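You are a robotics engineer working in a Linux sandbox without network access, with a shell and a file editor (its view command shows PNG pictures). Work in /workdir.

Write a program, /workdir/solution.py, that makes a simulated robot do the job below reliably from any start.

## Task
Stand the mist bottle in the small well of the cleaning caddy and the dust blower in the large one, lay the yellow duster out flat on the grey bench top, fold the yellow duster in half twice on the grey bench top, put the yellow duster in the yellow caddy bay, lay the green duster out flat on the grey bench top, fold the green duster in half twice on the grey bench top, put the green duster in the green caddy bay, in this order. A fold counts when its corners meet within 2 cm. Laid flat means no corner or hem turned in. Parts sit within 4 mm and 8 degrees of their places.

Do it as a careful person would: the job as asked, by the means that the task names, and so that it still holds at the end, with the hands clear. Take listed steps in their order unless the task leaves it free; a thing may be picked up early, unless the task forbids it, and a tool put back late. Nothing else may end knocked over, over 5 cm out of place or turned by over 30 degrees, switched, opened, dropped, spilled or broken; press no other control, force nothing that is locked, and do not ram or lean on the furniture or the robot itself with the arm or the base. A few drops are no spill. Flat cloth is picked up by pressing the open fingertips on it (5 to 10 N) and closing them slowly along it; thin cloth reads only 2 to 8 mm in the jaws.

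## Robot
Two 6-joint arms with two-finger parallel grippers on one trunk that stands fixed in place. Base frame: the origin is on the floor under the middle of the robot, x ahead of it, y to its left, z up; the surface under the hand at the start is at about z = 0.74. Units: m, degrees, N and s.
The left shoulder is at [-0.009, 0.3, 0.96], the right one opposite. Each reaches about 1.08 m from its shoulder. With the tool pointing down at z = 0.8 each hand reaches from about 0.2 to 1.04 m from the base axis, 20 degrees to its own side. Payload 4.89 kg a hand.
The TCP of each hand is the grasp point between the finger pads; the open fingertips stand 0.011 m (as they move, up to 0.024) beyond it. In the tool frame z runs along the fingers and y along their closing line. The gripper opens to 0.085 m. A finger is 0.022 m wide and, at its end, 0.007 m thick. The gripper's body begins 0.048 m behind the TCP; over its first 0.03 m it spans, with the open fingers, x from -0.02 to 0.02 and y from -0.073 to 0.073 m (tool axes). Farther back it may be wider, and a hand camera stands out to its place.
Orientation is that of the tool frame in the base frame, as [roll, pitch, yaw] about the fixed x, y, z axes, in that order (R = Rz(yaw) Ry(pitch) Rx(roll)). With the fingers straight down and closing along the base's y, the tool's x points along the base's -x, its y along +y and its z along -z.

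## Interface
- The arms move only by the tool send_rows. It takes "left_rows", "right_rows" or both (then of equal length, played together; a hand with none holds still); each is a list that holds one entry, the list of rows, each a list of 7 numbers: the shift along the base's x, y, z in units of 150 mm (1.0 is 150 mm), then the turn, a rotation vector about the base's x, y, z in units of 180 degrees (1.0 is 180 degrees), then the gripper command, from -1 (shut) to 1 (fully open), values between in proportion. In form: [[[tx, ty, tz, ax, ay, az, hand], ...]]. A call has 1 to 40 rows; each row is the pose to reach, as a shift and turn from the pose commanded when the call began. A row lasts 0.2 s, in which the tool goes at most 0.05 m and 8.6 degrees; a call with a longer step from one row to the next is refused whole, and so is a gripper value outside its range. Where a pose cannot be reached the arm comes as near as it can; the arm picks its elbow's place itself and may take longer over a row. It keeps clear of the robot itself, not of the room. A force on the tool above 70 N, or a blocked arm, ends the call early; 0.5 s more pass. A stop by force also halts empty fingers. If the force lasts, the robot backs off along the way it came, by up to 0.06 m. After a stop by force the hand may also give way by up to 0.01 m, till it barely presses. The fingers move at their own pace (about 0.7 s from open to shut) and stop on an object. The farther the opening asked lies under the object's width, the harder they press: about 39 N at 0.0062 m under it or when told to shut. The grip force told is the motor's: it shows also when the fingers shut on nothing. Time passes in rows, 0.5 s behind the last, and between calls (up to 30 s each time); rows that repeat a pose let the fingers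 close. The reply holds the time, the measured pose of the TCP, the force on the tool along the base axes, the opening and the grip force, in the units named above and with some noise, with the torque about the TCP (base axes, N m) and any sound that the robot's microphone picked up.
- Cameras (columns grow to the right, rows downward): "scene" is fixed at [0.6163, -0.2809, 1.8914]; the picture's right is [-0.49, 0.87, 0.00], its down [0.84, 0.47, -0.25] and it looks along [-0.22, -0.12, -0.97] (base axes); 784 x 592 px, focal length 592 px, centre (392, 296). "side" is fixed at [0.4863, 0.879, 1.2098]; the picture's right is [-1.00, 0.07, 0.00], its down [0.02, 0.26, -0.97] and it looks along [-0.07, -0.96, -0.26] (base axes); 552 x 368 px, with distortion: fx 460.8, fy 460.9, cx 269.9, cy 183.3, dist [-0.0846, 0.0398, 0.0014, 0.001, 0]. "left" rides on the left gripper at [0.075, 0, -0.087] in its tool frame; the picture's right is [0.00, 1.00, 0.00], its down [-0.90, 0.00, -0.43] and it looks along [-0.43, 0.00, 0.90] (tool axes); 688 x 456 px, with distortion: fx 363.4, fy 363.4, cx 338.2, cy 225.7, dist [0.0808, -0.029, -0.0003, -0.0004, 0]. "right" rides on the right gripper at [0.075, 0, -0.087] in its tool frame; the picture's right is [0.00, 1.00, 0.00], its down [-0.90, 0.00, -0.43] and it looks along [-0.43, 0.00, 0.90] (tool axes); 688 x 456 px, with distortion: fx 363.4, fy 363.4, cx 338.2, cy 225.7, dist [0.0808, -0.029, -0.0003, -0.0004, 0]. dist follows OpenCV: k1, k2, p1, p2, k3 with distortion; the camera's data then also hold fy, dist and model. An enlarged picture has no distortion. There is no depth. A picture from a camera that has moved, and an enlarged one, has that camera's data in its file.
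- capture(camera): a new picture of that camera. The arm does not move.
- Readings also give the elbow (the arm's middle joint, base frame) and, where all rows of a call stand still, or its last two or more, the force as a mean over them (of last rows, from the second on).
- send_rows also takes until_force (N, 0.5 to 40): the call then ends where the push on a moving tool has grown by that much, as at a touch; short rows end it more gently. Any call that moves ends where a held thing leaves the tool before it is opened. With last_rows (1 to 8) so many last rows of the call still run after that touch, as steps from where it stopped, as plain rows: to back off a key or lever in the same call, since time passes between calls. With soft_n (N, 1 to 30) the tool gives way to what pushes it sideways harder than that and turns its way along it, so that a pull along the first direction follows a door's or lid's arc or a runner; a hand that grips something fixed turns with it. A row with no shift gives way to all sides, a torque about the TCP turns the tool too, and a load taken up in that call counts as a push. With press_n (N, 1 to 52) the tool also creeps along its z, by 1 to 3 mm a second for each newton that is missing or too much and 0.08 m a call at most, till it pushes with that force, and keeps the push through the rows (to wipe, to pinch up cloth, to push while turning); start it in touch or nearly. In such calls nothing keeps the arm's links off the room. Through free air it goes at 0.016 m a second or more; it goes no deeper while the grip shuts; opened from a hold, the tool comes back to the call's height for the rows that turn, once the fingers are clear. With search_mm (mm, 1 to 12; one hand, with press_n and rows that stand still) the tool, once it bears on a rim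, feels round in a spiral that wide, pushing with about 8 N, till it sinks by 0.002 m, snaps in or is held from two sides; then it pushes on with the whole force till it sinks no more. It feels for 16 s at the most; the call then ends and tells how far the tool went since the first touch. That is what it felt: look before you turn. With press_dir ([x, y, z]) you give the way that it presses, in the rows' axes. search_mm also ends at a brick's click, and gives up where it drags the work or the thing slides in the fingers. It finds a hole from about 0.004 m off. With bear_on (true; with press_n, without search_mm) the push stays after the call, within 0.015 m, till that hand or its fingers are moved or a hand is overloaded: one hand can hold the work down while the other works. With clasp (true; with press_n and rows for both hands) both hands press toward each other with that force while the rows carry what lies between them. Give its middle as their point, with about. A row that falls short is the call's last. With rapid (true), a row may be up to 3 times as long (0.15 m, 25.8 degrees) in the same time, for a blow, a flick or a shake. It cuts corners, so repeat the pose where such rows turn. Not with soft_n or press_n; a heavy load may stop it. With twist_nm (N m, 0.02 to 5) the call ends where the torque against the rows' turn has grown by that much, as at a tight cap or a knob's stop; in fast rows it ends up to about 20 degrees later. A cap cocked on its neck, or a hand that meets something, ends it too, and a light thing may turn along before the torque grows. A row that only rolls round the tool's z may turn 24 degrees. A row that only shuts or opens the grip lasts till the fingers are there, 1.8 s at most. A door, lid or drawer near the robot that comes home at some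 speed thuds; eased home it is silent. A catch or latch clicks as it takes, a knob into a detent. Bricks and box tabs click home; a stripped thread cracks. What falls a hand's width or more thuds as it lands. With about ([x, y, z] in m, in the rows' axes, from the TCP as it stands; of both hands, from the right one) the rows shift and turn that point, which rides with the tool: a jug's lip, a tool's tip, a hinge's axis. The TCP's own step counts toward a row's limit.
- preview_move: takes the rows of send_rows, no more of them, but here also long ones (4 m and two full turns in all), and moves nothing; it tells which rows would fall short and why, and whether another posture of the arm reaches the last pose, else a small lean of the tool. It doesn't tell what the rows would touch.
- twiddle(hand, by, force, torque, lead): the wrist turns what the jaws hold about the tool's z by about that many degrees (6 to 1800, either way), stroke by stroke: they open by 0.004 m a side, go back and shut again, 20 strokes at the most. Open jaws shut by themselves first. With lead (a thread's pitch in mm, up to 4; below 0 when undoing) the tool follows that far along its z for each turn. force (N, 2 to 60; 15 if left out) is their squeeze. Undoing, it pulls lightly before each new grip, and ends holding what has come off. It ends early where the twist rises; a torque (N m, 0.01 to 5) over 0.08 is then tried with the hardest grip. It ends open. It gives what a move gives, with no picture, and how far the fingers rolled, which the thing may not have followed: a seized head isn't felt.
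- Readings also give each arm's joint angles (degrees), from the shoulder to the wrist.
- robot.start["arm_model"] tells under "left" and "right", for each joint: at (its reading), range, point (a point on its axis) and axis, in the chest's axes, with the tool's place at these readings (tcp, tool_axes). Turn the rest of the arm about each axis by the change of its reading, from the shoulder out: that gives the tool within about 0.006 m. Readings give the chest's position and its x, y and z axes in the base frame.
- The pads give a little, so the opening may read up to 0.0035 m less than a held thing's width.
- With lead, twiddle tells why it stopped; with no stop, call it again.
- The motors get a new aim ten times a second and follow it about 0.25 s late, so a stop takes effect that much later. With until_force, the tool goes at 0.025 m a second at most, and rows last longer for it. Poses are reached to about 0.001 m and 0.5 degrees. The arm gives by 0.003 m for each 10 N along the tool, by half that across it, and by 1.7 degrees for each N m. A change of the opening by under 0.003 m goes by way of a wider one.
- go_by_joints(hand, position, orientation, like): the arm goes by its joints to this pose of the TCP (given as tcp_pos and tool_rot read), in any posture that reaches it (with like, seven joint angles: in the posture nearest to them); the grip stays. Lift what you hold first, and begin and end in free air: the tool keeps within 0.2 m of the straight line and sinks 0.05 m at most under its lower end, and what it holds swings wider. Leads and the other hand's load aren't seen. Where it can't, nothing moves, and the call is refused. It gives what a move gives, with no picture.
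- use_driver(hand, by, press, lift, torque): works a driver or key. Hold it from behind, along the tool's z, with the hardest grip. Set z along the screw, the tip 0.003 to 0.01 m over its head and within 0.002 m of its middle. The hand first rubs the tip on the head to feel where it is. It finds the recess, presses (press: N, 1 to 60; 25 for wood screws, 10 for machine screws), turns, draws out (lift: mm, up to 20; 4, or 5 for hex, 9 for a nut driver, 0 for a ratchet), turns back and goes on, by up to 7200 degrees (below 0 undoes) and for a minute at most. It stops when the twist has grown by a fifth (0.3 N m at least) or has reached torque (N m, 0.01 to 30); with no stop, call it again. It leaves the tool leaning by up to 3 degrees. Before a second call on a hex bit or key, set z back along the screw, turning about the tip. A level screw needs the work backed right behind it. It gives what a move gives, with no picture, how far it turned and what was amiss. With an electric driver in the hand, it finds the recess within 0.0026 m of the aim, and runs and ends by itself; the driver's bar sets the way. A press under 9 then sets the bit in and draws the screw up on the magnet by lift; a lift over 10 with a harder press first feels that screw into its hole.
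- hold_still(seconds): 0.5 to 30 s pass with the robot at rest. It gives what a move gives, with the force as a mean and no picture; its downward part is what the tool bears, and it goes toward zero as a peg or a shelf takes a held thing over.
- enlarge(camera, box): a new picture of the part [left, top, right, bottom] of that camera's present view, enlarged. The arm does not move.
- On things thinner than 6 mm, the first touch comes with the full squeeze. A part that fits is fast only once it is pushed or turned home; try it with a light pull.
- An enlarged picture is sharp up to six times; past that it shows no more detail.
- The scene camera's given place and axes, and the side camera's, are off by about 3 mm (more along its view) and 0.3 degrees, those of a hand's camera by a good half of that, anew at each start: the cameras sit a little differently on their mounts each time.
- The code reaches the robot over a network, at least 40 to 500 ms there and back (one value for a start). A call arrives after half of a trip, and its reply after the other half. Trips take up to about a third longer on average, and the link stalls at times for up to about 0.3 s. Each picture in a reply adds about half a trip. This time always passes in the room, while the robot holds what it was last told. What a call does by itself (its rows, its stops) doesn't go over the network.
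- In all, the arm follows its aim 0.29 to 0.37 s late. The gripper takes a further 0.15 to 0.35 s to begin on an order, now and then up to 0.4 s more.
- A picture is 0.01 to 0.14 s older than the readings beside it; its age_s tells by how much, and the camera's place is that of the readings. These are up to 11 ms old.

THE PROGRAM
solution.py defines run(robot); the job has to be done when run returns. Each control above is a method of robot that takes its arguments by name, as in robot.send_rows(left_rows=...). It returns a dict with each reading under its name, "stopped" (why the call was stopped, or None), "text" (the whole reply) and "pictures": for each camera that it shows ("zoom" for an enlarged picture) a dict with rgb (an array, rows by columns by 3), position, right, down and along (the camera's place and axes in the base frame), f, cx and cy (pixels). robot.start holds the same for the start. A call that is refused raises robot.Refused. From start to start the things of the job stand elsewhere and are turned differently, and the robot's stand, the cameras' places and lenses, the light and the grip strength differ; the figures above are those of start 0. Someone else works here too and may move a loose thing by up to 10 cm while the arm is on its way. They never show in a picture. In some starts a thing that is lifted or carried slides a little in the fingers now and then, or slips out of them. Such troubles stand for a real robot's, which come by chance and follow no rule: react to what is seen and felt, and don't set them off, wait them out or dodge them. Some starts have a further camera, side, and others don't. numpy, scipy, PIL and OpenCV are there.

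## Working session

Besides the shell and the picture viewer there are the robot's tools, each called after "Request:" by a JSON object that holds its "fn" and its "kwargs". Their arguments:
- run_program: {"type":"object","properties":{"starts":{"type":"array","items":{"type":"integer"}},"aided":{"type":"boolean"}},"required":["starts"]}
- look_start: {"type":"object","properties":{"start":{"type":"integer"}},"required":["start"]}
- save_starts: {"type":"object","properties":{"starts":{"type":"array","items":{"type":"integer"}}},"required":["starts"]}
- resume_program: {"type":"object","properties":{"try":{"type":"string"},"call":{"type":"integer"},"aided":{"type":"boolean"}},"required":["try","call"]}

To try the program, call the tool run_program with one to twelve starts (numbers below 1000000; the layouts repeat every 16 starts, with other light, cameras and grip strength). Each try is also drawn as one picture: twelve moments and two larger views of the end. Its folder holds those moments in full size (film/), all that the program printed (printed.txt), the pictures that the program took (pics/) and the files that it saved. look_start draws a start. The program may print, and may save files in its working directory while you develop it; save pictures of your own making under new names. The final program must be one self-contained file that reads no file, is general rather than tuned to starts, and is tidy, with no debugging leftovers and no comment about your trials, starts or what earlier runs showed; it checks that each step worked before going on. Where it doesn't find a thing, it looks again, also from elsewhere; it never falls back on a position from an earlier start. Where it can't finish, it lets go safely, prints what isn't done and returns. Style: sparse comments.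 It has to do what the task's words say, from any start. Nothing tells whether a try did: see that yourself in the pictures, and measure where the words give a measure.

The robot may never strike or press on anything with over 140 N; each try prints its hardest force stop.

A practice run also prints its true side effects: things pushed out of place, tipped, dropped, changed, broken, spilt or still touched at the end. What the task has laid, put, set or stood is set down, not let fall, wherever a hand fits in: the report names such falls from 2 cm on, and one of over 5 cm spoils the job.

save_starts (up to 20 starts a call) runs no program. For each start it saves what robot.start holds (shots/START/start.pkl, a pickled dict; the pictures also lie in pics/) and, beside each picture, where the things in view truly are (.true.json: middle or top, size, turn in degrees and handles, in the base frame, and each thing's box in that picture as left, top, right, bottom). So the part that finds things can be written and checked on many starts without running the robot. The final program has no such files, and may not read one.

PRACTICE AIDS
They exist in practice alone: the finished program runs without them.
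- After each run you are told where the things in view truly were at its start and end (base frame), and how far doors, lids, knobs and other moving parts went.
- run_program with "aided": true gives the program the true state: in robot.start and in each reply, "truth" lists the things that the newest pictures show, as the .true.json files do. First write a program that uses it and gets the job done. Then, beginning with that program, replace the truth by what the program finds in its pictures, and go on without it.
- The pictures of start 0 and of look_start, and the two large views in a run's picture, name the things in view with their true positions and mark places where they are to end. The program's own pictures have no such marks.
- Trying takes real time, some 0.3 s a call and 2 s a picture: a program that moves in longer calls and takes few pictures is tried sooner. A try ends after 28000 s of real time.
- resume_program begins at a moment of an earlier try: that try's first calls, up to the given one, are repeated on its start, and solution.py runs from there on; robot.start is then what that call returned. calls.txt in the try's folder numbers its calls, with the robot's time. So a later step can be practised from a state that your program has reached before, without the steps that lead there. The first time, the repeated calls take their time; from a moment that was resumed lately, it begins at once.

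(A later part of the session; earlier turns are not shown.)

View /tmp/m.png

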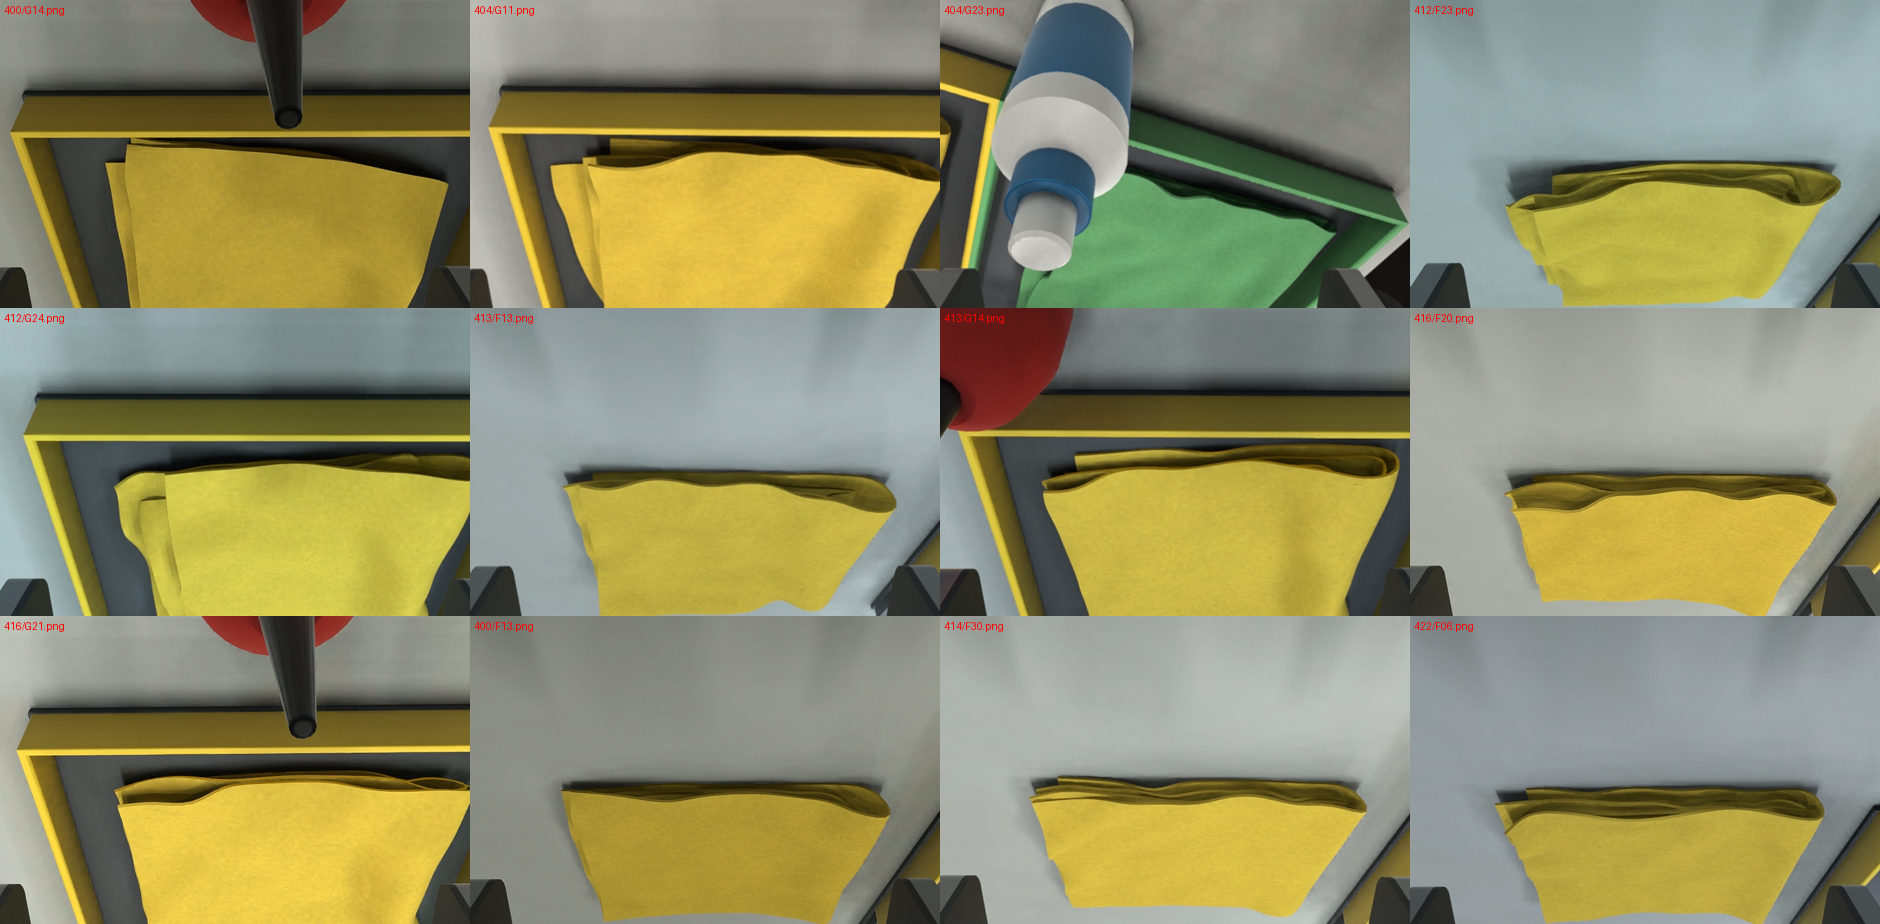

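```bash
cd /workdir; wc -l dev/*.py; cat dev/cloth.py
```

```text
   281 dev/base.py
   748 dev/cloth.py
   540 dev/cloth_015.py
   626 dev/cloth_018.py
   672 dev/cloth_020.py
   679 dev/cloth_024.py
   726 dev/cloth_025.py
   691 dev/cloth_028.py
   699 dev/cloth_029.py
   682 dev/cloth_030.py
   722 dev/cloth_031.py
   724 dev/cloth_032.py
   370 dev/cloth_old.py
    15 dev/corn.py
    46 dev/corner_t.py
    83 dev/dbg.py
    70 dev/fake.py
   180 dev/hands.py
   172 dev/hands_023.py
    36 dev/job.py
   471 dev/lib.py
   392 dev/lib_015.py
   401 dev/lib_018.py
   408 dev/lib_020.py
   448 dev/lib_022.py
   460 dev/lib_023.py
    33 dev/mkset.py
    17 dev/montage.py
    13 dev/ol_t.py
    13 dev/pick.py
    12 dev/plan_t.py
    17 dev/pol_t.py
   243 dev/seat.py
   205 dev/seat_023.py
    21 dev/seq.py
    14 dev/sharp_t.py
    12 dev/show.py
   251 dev/sight.py
   237 dev/sight_022.py
   249 dev/sight_023.py
     6 dev/stereo_t.py
    31 dev/story.py
    14 dev/top.py
 12730 total
from hands import *  #D
SIZE = 0.29
KEEN = 53
SPINE = way(170)
LIGHT = (0.038, 3)
DOWNWARD = [0, 0, -1]
P = dict(least=0, pinches=[(0.064, 0.022), (0.056, 0.018), (0.068, 0.025), (0.06, 0.02), (0.064, 0.022)], jut=0.002, inset=0.016, lean=16, force=7, opening=0.07, limit=1e9, gap=0.021)  #D

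Spot = namedtuple('Spot', 'middle inner cost shift slant', defaults=(0.0, 1, 0.0))
Stance = namedtuple('Stance', 'cost middle inner shift yaw lean R balls')


def quadrilateral(xy):
    """The four outermost points, anticlockwise from the far left."""
    hull = cv2.convexHull(xy[:, :2].astype(np.float32))[:, 0].astype(float)
    pick = [int(np.argmax(hull @ way(45 + 90 * k)[:2])) for k in range(4)]
    for k in list(range(4)) * 3:
        d = hull[pick[(k + 1) % 4]] - hull[pick[k - 1]]
        pick[k] = int(np.argmax(hull @ vec(d[1], -d[0])))
    return np.c_[hull[pick], np.zeros(4)]


def squared(xy):
    """Where the lines along the four sides of an outline meet, anticlockwise from the far left."""
    quad, lines = quadrilateral(xy), []
    for a, b in zip(quad, np.roll(quad, -1, 0)):
        u = unit(b - a)
        s, off = (xy - a) @ u / max(norm(b - a), 1e-6), (xy - a) @ cross(UP, u)
        side = xy[(np.abs(s - 0.5) < 0.38) & (np.abs(off) < 0.035), :2].astype(np.float32)
        if len(side) < 10:
            return quad
        dx, dy, x, y = cv2.fitLine(side, cv2.DIST_L1, 0, 1e-5, 1e-3).ravel()
        lines.append(cross(vec(x, y, 1), vec(x + dx, y + dy, 1)))
    meet = np.array([cross(lines[k - 1], lines[k]) for k in range(4)])
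    meet = meet * XY / np.where(np.abs(meet[:, 2:]) > 1e-6, meet[:, 2:], 1e-6)
    return np.where(np.linalg.norm(meet - quad, axis=1, keepdims=True) < 0.05, meet, quad)


class Duster(Outline):
    def __init__(self, relief):
        super().__init__(relief)
        self.share = cv2.contourArea(self.xy[:, :2].astype(np.float32)) / SIZE ** 2
        self.middle = (self.xy.min(0) + self.xy.max(0)) / 2
        inner = cv2.erode(relief.mask.astype(np.uint8), disc(5)) > 0
        self.top = cv2.medianBlur(np.clip(relief.height * inner * 2000, 0, 255).astype(np.uint8), 25).max() / 2000
        self.corners = {int(i): self.corner(i) for i in self.peaks(35)}
        self.quad = squared(self.xy)
        self.sides = np.linalg.norm(np.roll(self.quad, -1, 0) - self.quad, axis=1)
        self.tips = np.array([self.xy[np.argmin(np.linalg.norm(self.xy - p, axis=1))] for p in self.quad])
        self.blunt = np.linalg.norm(self.tips - self.quad, axis=1)
        self.keen = np.array([self.keenness[np.linalg.norm(self.xy - p, axis=1) < 0.025].max() for p in self.tips])
        self.turned = self.blunt * (self.keen < KEEN)
        quad = self.quad[:, :2].astype(np.float32)
        self.wavy = max(abs(cv2.pointPolygonTest(quad, tuple(map(float, p[:2])), True)) for p in self.xy)
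        spokes = [turn(UP, -90 * k) @ (p - self.quad.mean(0)) for k, p in enumerate(self.quad)]
        self.square = self.quad.mean(0) + [turn(UP, 90 * k) @ unit(sum(spokes)) * SIZE / 2 ** 0.5 for k in range(4)]

    def slack(self, i, j):
        """How much nearer two corners lie than those of a flat duster."""
        return norm(self.square[i] - self.square[j]) - norm(self.tips[i] - self.tips[j])

    def flat(self, leeway):
        return (self.share > 0.955 - 0.025 * leeway and self.sides.min() > SIZE - 0.011 - 0.01 * leeway and self.top < 0.018
                and self.wavy < 0.009 + 0.01 * leeway ** 2 and self.blunt.max() < 0.012 + 0.016 * leeway ** 2
                and self.turned.max() < 0.011 + 0.012 * leeway ** 4)

    def axes(self, k):
        """The directions along side k and inward from it."""
        along = unit(self.quad[(k + 1) % 4] - self.quad[k % 4])
        return np.array([along, cross(UP, along)])

    def measured(self, spine):
        """How far each point of the rim lies along, and in from, the side that faces this way."""
        k = self.facing(spine)
        return self.axes(k) @ (self.xy - self.quad[k]).T

    def strip_gap(self):
        """How far apart the corners lie after one fold: what one layer is too long, the other is too short."""
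        s, d = self.measured(SPINE)
        ends = [d[s < s.min() + 0.04].max(), d[s > s.max() - 0.04].max()]
        if min(ends) < 0.125 or np.ptp(s) < SIZE - 0.025 or self.share < 0.43 or self.top > 0.03:
            return 1.0
        return float(np.hypot(max(0, 2 * max(ends) + 0.004 - SIZE), max(0, np.ptp(s[d > 0.11]) - SIZE)))

    def stack_gap(self):
        """The same after two folds; the rumples of a layer count against it."""
        k, (s, d) = self.facing(way(180)), self.measured(way(180))
        if d.max() < 0.12 or self.share < 0.205 or self.top > 0.05:
            return 1.0
        s = s[d > 0.7 * d.max()]
        inside = np.array(list(itertools.product(np.linspace(s.min() + 0.018, s.max() - 0.018, 30), np.linspace(0.065, d.max() - 0.015, 20))))
        rough = np.ptp(np.percentile(self.relief.at(self.quad[k] + inside @ self.axes(k)), (5, 98)))
        self.terms = np.array([2 * d.max() + 0.003 - SIZE, 1.5 * (np.ptp(s) + 0.003 - SIZE / 2), 5 * (rough - 0.011)])  #D
        return norm(np.maximum(0, (2 * d.max() + 0.003 - SIZE, 1.5 * (np.ptp(s) + 0.003 - SIZE / 2), 5 * (rough - 0.011))))

    def hems(self, i):
        runs = [self.xy[self.part(i + 3 * s, 14, s)] for s in (1, -1)]
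        return runs, [unit(p[-4:].mean(0) - p[:4].mean(0)) for p in runs]

    def corner(self, i):
        """How much a point of the rim looks like a corner of the cloth: square, thin, with straight hems."""
        runs, ways = self.hems(i)
        angle = np.degrees(np.arccos(np.clip(ways[0] @ ways[1], -1, 1)))
        wobble = max(np.abs((p - p.mean(0)) @ cross(UP, w)).max() for p, w in zip(runs, ways))
        thin = sorted(np.percentile(self.thick[self.part(i, 22, s)], 20) for s in (1, -1))
        return float(ramp(abs(angle - 86), 48, 12) * (0.7 + 0.3 * ramp(wobble, 0.005, 0.002))
                     * (0.2 + 0.45 * ramp(thin[0], 0.012, 0.006) + 0.35 * ramp(thin[1], 0.016, 0.006)))

    def apart(self, i, j):
        return min((i - j) % self.n, (j - i) % self.n) * self.STEP

    def holds(self):
        """Points of the rim worth taking hold of: its corners, and where a hem runs out of sight."""
        found = dict(self.corners)
        thin = ndimage.minimum_filter1d(self.thick < 0.007, 21, mode='wrap')
        for i in np.flatnonzero(thin & ~(np.roll(thin, 1) & np.roll(thin, -1))):
            if all(self.apart(i, j) > 0.05 for j in found):
                found[int(i)] = 0.0
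        return found

    def pairs(self, widest):
        """(promise, i, j) for holding up the rim from point i to point j; best are two neighbouring corners."""
        holds, found = self.holds(), []
        for i, j in itertools.permutations(holds, 2):
            part, d = self.part(i, (j - i) % self.n), norm(self.xy[i] - self.xy[j])
            if not 0.09 < d < widest or len(part) > self.n / 2:
                continue
            between = max([q for k, q in holds.items() if k in part[15:-15]], default=0)
            hem = np.mean(ramp(self.thick[part], 0.011, 0.006)) * ramp(d / len(part) / self.STEP, 0.75, 0.93)
            wide = (min(d, SIZE) - 4 * max(0, d - SIZE - 0.008)) / SIZE
            beyond = max(0, cv2.contourArea(self.xy[part, :2].astype(np.float32), True)) / SIZE ** 2
            sure = 0.7 * holds[i] * holds[j] + 0.2 * (holds[i] + holds[j]) - 0.4 * between - 1.5 * beyond
            found.append((sure + wide * (0.7 + 0.6 * hem), i, j))
        return sorted(found, reverse=True)

    def spots(self, i, opening):
        """Ways to pinch the rim at point i."""
        _, ways = self.hems(i)
        d = unit(cross(UP, ways[0] - ways[1]))
        sharp = float(ramp(ways[0] @ ways[1], -0.9, -0.3))
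        found = []
        for angle, deeper in itertools.product((0, -40, 40), (0, 0.018, 0.036) if self.share < 0.7 else (0,)):
            u = turn(UP, angle) @ d
            middle = self.xy[i] + d * (0.016 - 0.007 * (1 - sharp) + deeper) + u * opening / 2
            under = np.array([[middle + u * s + cross(UP, u) * t for s in np.linspace(-0.55, 0.65, 30) * opening]
                              for t in (-0.006, 0.006)])
            off = 1 - self.relief.covers(under).mean()
            hem = ramp(self.relief.seen(self.relief.lines, self.relief.behind(under)).max(1).min(), 0.025, 0.05)
            found.append(Spot(middle, u, abs(angle) / 100 + 2 * off + 20 * max(0, self.relief.at(under).max() - 0.007)
                              + 20 * deeper + 1.2 * hem * (1 - self.corners.get(i, 0))))
        return sorted(found, key=lambda spot: spot.cost)[:4]

    def run(self, a, b):
        """Points from a to b and the length of cloth up to each."""
        line = np.linspace(a, b, 100)
        line[:, 2] = ndimage.gaussian_filter1d(self.relief.at(line), 1.5)
        return line * XY, np.r_[0, np.cumsum(np.linalg.norm(np.diff(line, axis=0), axis=1))]

    def facing(self, d):
        """The side whose outside looks most nearly along d."""
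        return int(np.argmin([self.axes(k)[1] @ d for k in range(4)]))

    def halfway(self, k, inset):
        """The middle of side k by length of cloth, this far inside the rim."""
        a, b = self.quad[k % 4], self.quad[(k + 1) % 4]
        along, inward = self.axes(k)
        line, s = self.run(a + along * 0.004 + inward * 0.02, b - along * 0.004 + inward * 0.02)
        p = np.array([np.interp(s[-1] / 2, s, x) for x in line.T]) - inward * 0.02
        rim = self.xy[np.abs((self.xy - p) @ along) < 0.012]
        rim = rim[np.linalg.norm(rim - p, axis=1) < 0.05]
        return p + inward * (inset + (np.median((rim - p) @ inward) if len(rim) else 0))


class Pinching(Lookout):
    """The pinches that work cloth."""

    def stances(self, hand, spots, opening, z):
        """The ways for a hand to stand on any of these spots with both fingertips, cheapest first."""
        found = []
        for p, d, cost, shift, slant in spots:
            for yaw, lean in itertools.product((heading(d) - 90, heading(d) + 90), range(-40, 41, 4 if len(spots) == 1 else 8)):
                R = down(yaw, lean)
                t, end = touching(p, R, opening, z), touching(p + d * shift * opening / 2, R, 0, z)
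                (span, roll), (last, _) = stretch(hand, t + UP * 0.03, R), stretch(hand, end, R)
                if max(span, last) > 0.808 or abs(roll) > (168 if len(spots) == 1 else 155):
                    continue
                balls = np.vstack([body(hand, t, R, opening), gripper(end, R)])
                if self.room.gap(balls) > 0.002:
                    awkward = norm(R[:, 2] * XY - slant) + abs(wrap(yaw)) / (200 if len(spots) > 1 else 400)
                    found.append(Stance(cost + awkward, p, d, shift, yaw, lean, R, balls))
        return sorted(found, key=lambda s: s.cost)

    def plans(self, spots, opening, z=FELT, either=True):
        """(cost, stance of each hand) for one or two lists of spots, the first the left hand's unless either; cheapest first."""
        found = []
        for hands in itertools.permutations(SIDE, len(spots)) if either else [SIDE]:
            for both in itertools.product(*[self.stances(h, s, opening, z) for h, s in zip(hands, spots)]):
                found.append((sum(s.cost for s in both), dict(zip(hands, both))))
        return (p for p in sorted(found, key=lambda p: p[0]) if len(spots) == 1 or gap(*[s.balls for s in p[1].values()]) > 0.012)

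    def above(self, plan, opening, z=FELT):
        goals = {h: self.rest(h) for h in SIDE}
        for h, s in plan.items():
            t = touching(s.middle, s.R, opening, z)
            goals[h] = [(t + UP * 0.04, reaching(h, t + UP * 0.04, s.R, 0.812), jaw(opening)), (t + UP * 0.005, s.R)]
        return goals

    def press(self, hands, force):
        for _ in range(4):
            self.a.play({h: [self.a.pose(h)] * 3 for h in hands}, press_n=force, press_dir=DOWNWARD)
            if min(self.a.force(h)[2] for h in hands) > (0.7 if force > 8 else 0.4) * force:
                break

    def pinch(self, plan, opening, z=FELT, force=6, careful=False):
        """Pinch up a pleat; with shift the inner finger stays where it is."""
        a, goals = self.a, self.above(plan, opening, z)
        self.travel(goals)
        if force > 8 or careful:
            log('aimed', *[(a.pos(h) - goals[h][-1][0]) * 1000 for h in plan])  #D
            a.move({h: goals[h][-1:] for h in plan})
            log('aimed', *[(a.pos(h) - goals[h][-1][0]) * 1000 for h in plan])  #D
        self.press(plan, force)
        log('stood', *[(a.pos(h) - goals[h][-1][0]) * 1000 for h in plan])  #D
        for h in plan: log('pressed', state(a, h))  #D
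        closing = np.linspace(0, 1, 2 + int(opening / 0.006))[1:]
        # A row that only shuts the grip waits for the fingers; with a slight shift in each they close in one go.
        waver = (0 if careful else 0.0006) * (np.arange(len(closing), 0, -1) % 2 * 2 - 1)
        a.play({h: [(a.pos(h) + s.inner * (opening / 2 * f if s.shift else w), a.rot(h), jaw(opening * (1 - f)))
                    for f, w in zip(closing, waver)] for h, s in plan.items()}, press_n=force, press_dir=DOWNWARD)
        for h in plan: log('closed', state(a, h))  #D
        for again in range(3):
            weak = [h for h in plan if a.now[h + '_finger_force'] < 22 or a.width(h) > 0.007 and not again]
            if weak:
                a.play({h: [(a.pos(h), a.rot(h), g) for g in (jaw(max(0.0032, a.width(h) + 0.0005)), SHUT)] for h in weak})
        for h in plan: log('pinched', state(a, h))  #D
        self.check(plan)

    def unpinch(self, inner, opening, more=0.0):
        """Press the pleat's foot on the bench and draw it out flat with the outer finger."""
        a = self.a
        self.press(inner, 4)
        for h in inner: log('landed', state(a, h))  #D
        a.play({h: [(a.pos(h) - d * (opening / 2 + more) * f - a.rot(h)[:, 2] * (tip(opening * f) - tip(0)), a.rot(h), jaw(opening * f))
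                    for f in np.linspace(0, 1, 8)[1:]] for h, d in inner.items()}, press_n=4, press_dir=DOWNWARD)
< truncated lines 290-548 >

    def smooth(self, v):
        for first in sorted(itertools.combinations(range(4), 2), key=lambda pair: -v.slack(*pair))[:3]:
            if self.draw_out(v, first):
                rest = tuple(k for k in range(4) if k not in first)
                if v.slack(*rest) > 0.012:
                    self.draw_out(v, rest)
                return True
        return False

    def flatten(self, colour, folded, tries=60):
        """Work the duster till it lies flat; give the look that shows it so."""
        rounds, idle, mishaps, best, width, smoothed = 0, 0, 0, 0.0, 0.0, []
        patience = 6 if folded else 12
        for _ in range(tries):
            if time.time() - T0 > P['limit']: raise TimeoutError  #D
            try:
                if self.astray:
                    self.fetch(colour, *(LIGHT if folded and not mishaps else (0.045, 7)))
                    folded = False
                v = self.look(colour)
                if v.flat(np.clip(rounds / patience - 0.1 + P.get('lee', 0), 0, 1)) and not folded:
                    return v
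                if v.share > 0.8 and v.sides.min() > SIZE - 0.075 and not folded:
                    rounds, smoothed = rounds + 1, smoothed + [v.share]
                    tucked = v.turned.max() > (0.011 if len(smoothed) > 1 else 0.02 if v.share > 0.93 else 1)
                    if not tucked and len(smoothed) <= 5 and np.sum(np.diff(smoothed) < 0.01) < 2 and self.smooth(v):
                        continue
                diagonal = width > 0.25 and v.share < 0.6
                idle = 0 if v.share > best + 0.05 else idle + (not diagonal or idle == 0)
                smoothed, best = [], max(best, v.share)
                stuck = idle > (1 if v.share < 0.6 else 3) and v.share < 0.8 or folded and v.share < 0.3
                widest = 0.8 * np.ptp(v.xy[:, 1]) if diagonal else 0.315 if v.share > 0.38 else 1.0
                light = (v.share < 0.3 or v.share < 0.52 and (folded or idle > 0)) and not mishaps
                if light: log('LIGHT')  #D
                if folded and v.share < 0.56:
                    loose = -SPINE if v.share > 0.38 else way(-45)
                    v.corners = {i: 1.0 for i in v.corners if (v.xy[i] - v.middle) @ loose > 0.04}
                width, mishaps, folded = self.shake_out(v, 0 if stuck else widest, 0.4 * min(idle, 2), *(LIGHT if light else (0.05, 6))), 0, False
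                if not width:
                    best, idle = 0.0, 0
            except Mishap as e:  #D
                log('MISHAP', e, state(self.a, 'left'), state(self.a, 'right'))  #D
            #F except Mishap:
                self.let_go()
                mishaps += 1
                self.astray |= mishaps % 3 == 0
        return None

    def let_go(self):
        """Set down on the strip whatever cloth the hands still hold."""
        a = self.a
        raised = [h for h in SIDE if self.holding(h) and self.tips(h)[2] > TOP + 0.06]
        if len(raised) == 1:
            a.move(self.route({OTHER[raised[0]]: self.rest(OTHER[raised[0]])})[1])
            try:
                return self.trail(raised[0], 0.04, SIDE[raised[0]])
            except Mishap:
                pass
        a.move({h: [self.held(h, at(self.tips(h), min(self.tips(h)[2], TOP + 0.03)), a.rot(h)) if self.holding(h) else (),
                    (None, None, max(a.grip[h], jaw(0.03)))] for h in SIDE})

    def laying(self, plan, spin, spine, ahead, length, tilt, drag, z=TOP):
        """The steps that lift a pinched fold, turn it by spin, and lay it down with its spine leading."""
        middle = sum(s.middle for s in plan.values()) / len(plan)
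        hung = at(spine - ahead * (length + 0.02 + drag), z + length + 0.03)
        lifted, steps = at(middle - vec(0.015, 0, 0), hung[2]), []
        for p, f, least in ((lifted, 0, 0), (lifted, 0.6, 0), (hung, 1, 0),
                            (at(spine - ahead * (length + 0.01 + 0.4 * drag), z + length - 0.005 - drag / 8), 1, 0.5 * tilt),
                            (at(spine - ahead * 0.025, z + 0.03), 1, tilt), (at(spine, z + 0.012), 1, tilt)):
            spun, ridge = turn(UP, spin * f), turn(UP, spin * (f - 1) + 90) @ ahead
            for angle in np.arange(least, least + 40, 2):
                poses = {h: (p + spun @ (s.middle - middle), turn(ridge, angle) @ spun @ s.R) for h, s in plan.items()}
                if all(stretch(h, q - R[:, 2] * tip(0), R)[0] < 0.806 for h, (q, R) in poses.items()):
                    break
            print('   ', round(angle), end='') if P.get('show') else 0  #D
            steps.append({h: self.held(h, *pose) for h, pose in poses.items()})
        print() if P.get('show') else 0  #D
        return steps

    def lay(self, plan, course):
        """Lift what is pinched, draw its ridge taut, lay it down and slip the fingers off it."""
        a = self.a
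        self.carry(course(plan)[0], speed=0.1)
        if len(plan) == 2:
            apart = unit((self.tips('left') - self.tips('right')) * XY)
            before = norm(self.tips('left') - self.tips('right'))  #D
            a.move({h: [(a.pos(h) + apart * SIDE[h] * 0.012,)] for h in plan}, speed=0.008, until_force=1.5)
            log('tauten', norm(self.tips('left') - self.tips('right')) - before, (a.force('right') - a.force('left')) @ apart / 2)  #D
        steps = course({h: s._replace(middle=self.tips(h) * XY) for h, s in plan.items()})
        for h in plan: log('hung', state(a, h))  #D
        self.carry(*steps[1:3], speed=0.12, hold=2)
        self.carry(*steps[3:], speed=0.1)
        for h in plan: log('laid', state(a, h))  #D
        a.move({h: [(a.pos(h) + UP * 0.012 * abs(a.rot(h)[2, 1]), None, jaw(0.028))] for h in plan}, speed=0.1)
        a.move({h: [(a.pos(h) - a.rot(h)[:, 2] * 0.04 + UP * 0.01,)] for h in plan}, speed=0.1)

    def folding(self, spots, across, spine, ahead, tilt, drag, opening):
        """How to pinch both ends of a line over the cloth and lay it down as the spine, what lay across now underneath."""
        spin, options = wrap(heading(ahead) - heading(across)), []
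        for (cost, plan), less in itertools.product(itertools.islice(self.plans([[s] for s in spots], opening, either=False), 16), (0, 8, 16, 24)):
            options.append((cost + less / 30, plan, functools.partial(
                self.laying, spin=spin, spine=spine, ahead=ahead, length=SIZE / 2 - opening / 2, tilt=tilt - less, drag=drag)))
        for _, plan, course in sorted(options, key=lambda option: option[0]):
            steps = course(plan)
            if (all(abs(stretch(h, *step[h][:2])[1]) < 170 for step in steps for h in plan)
                    and self.clearance({h: [s[h] for s in steps] for h in plan}, steps[0]) > 0
                    and self.route(self.above(plan, opening))[0] > 0):
                log('tilt', course.keywords['tilt'], _, {h: (s.yaw, s.lean) for h, s in plan.items()}, [round(degrees(s[h][1] @ plan[h].R.T)) for h in plan for s in steps[2::3]])  #D
                return plan, course
            if P.get('why'): print({h: (round(s.yaw), s.lean) for h, s in plan.items()}, [round(stretch(h, *step[h][:2])[1]) for h in plan for step in steps], self.clearance({h: [s[h] for s in steps] for h in plan}, steps[0]), self.why())  #D
        raise Mishap('the fold is out of reach')

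    def station(self):
        """How far to the right the folds are made, so that the right hand can lean in over the far hem."""
        R = down(heading(SPINE), 18)
        for y in np.linspace(self.mid, -0.17, 18):
            end = np.array([(self.near + x, y - 0.19, TOP, 0) for x in np.arange(0.04, 0.24, 0.02)])
            hem = touching(vec(self.near + 0.19, y - 0.025, 0), R, 0.04) + UP * 0.03
            if stretch('right', hem, R)[0] < 0.795 or self.room.gap(end) < 0.01:
                break
        return y

    def first_fold(self, v, opening=0.04):
        """Fold the duster into a slightly slanting strip, whose middle both arms can reach; its lower hem juts out a little."""
        k, y = v.facing(way(0)), self.station()
        ends = [v.halfway(k + j, 0.014) for j in (1, 3)]
        across = unit(cross(UP, ends[0] - ends[1]))
        plan, course = self.folding([Spot(p - across * P['jut'], across, 0, 0) for p in ends], across,
                                    vec(self.near + 0.05, y, 0), SPINE, 30, 0.07, opening)
        self.mark(v, 'fold', plan); log('FOLD', 1, P['jut'], y)  #D
        self.pinch(plan, opening, force=9)
        self.focus = y
        self.lay(plan, course)

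    def unevenness(self, colour, v, plan, inward, opening):
        """How far apart a pinch of the strip would leave its corners, told from where its two ends now lie."""
        def reach(points, origin):
            s = (points - origin)[(points - origin) @ inward > -0.04] @ cross(inward, UP)
            return vec(s.max(), -s.min()) if len(s) else vec(0, 1)

        here = self.tips('right')
        grid = Grid(here[:2] - 0.16, here[:2] + 0.16, 0.001)
        picture = self.a.see('right')
        self.k = getattr(self, 'k', 0) + 1; pickle.dump((picture.data, self.n, plan, inward, opening, here, self.a.width('left'), self.a.width('right')), open(f'U{self.k:02d}.pkl', 'wb')); save(f'U{self.k:02d}.png', picture.rgb)  #D
        cloth = coloured(picture.balanced().flat(grid, TOP + 0.003), colour).astype(np.uint8)
        now = reach(grid.points(0)[cv2.morphologyEx(cloth, cv2.MORPH_OPEN, disc(2)) > 0], here)
        slipped = now - reach(v.xy, plan['right'].middle) + opening / 2
        log('UNEVEN', self.k, now * 1000, slipped * 1000)  #D
        return abs(now[0] - now[1]) + 1.4 * max(0, slipped.mean())

    def second_fold(self, colour, v):
        """Fold the strip across; a pinch that is off its middle or leaves the lower hem behind is undone and taken anew."""
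        a = self.a
        for n, (opening, inset) in enumerate(P['pinches']):
            v = self.look(colour) if n else v
            k = v.facing(SPINE)
            inward = v.axes(k)[1]
            across = cross(inward, UP)
            ends = v.halfway(k, 0.016), v.halfway(k + 2, inset)
            ridge = sum(ends) @ across / 2 - 0.002
            spots = [Spot(p + across * (ridge - p @ across), across, 0, 0, inward * slant) for p, slant in zip(ends, (0.33, -0.22))]
            plan, course = self.folding(spots, across, vec(self.near + 0.06, self.focus, 0), way(180), 30, 0.05, opening)
            self.mark(v, 'fold', plan); log('FOLD', 2, opening, inset, plan['right'].lean, 'skew', (ends[0] - ends[1]) @ across)  #D
            self.pinch(plan, opening, force=8, careful=True)
            log('CATCH', self.a.width('left'), self.a.width('right'))  #D
            low = {h: [a.pose(h)] for h in SIDE}
            self.carry({h: (a.pos(h) + UP * 0.015,) for h in SIDE}, speed=0.05, hold=3)
            uneven = self.unevenness(colour, v, plan, inward, opening)
            if n == len(P['pinches']) - 1 or n >= P['least'] and 0.0022 < a.width('right') < 0.008 and uneven < 0.013 + 0.002 * n:
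                return self.lay(plan, course)
            a.move(low, speed=0.05)
            self.unpinch({h: vec(0, 0, 0) for h in SIDE}, opening + 0.004)

    def stow(self, colour, v, opening=0.065):
        """Take the folded duster by its spine and lay it in its bay."""
        k, z = v.facing(way(180)), FELT + 0.006
        inner, ahead = v.axes(k)[1], -self.caddy.R[:, 0]
        course = functools.partial(self.laying, spin=wrap(heading(-ahead) - heading(inner)), spine=self.bay(colour) + ahead * 0.038,
                                   ahead=ahead, length=SIZE / 2 - 0.02 - opening / 4, tilt=0, drag=0, z=TOP + 0.01)
        for _, plan in self.plans([[Spot(v.halfway(k, inset), inner, 20 * inset) for inset in (0.02, 0.028)]], opening, z):
            (hand, _), = plan.items()
            steps = course(plan)
            if (self.clearance({hand: [step[hand] for step in steps]}, {OTHER[hand]: self.rest(OTHER[hand])[0], **steps[0]}) > 0
                    and self.route(self.above(plan, opening, z))[0] > 0):
                self.mark(v, 'stow', plan); log('STOW', {h: (s.yaw, s.lean) for h, s in plan.items()})  #D
                self.pinch(plan, opening, z, force=9)
                self.lay({hand: plan[hand]._replace(middle=self.tips(hand) * XY)}, course)
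                self.astray = True
                return
        raise Mishap('no hold within reach')

    def stowed(self, colour, limit):
        """Whether the duster lies folded within its bay."""
        self.watch_caddy()
        middle = self.bay(colour)
        v = self.survey(colour, middle[:2] - 0.13, middle[:2] + 0.13)
        beyond = np.abs((v.relief.grid.points(FLOOR) - middle) @ self.caddy.R).max(2) > BAY[0] / 2
        spilt = (v.relief.patches & beyond).sum() * v.relief.grid.res ** 2
        log('INBAY', v.stack_gap(), spilt, (v.middle - middle)[:2], getattr(v, 'terms', 0) * 1000)  #D
        return v.stack_gap() < limit and spilt < 0.0004

    def fold_and_stow(self, colour, v, limit):
        """Take a flat duster through the steps, each only if the look before it shows the last one done."""
        for step, ready in ((self.first_fold, lambda v: v.flat(1)), (functools.partial(self.second_fold, colour), lambda v: v.strip_gap() < limit),
                            (functools.partial(self.stow, colour), lambda v: v.stack_gap() < limit)):
            for tries_left in (2, 1, 0):
                seen, v = v or self.look(colour), None
                if not ready(seen):
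                    log('REDO', seen.strip_gap(), seen.stack_gap())  #D
                    return False
                try:
                    step(seen)
                    break
                except Mishap as e:  #D
                    log('MISHAP', e, state(self.a, 'left'), state(self.a, 'right'))  #D
                #F except Mishap:
                    self.let_go()
                    if not tries_left:
                        return False
        return self.stowed(colour, limit)

    def launder(self, colour, tries=10):
        """Tell whether the duster could be laid flat, folded twice and put in its bay."""
        self.astray = True
        for n in range(tries):
            v = self.flatten(colour, n > 0)
            try:
                if v and self.fold_and_stow(colour, v, P['gap'] + 0.0015 * n):
                    return True
            except Mishap as e:  #D
                log('MISHAP', e, state(self.a, 'left'), state(self.a, 'right'))  #D
            #F except Mishap:
                self.let_go()
        return False

    def recheck(self, colour):
        """Tell whether the duster still lies folded in its bay, or could be brought back there."""
        for _ in range(2):
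            try:
                if self.stowed(colour, 0.05):
                    return True
            except Mishap:
                pass
        return self.launder(colour)
```

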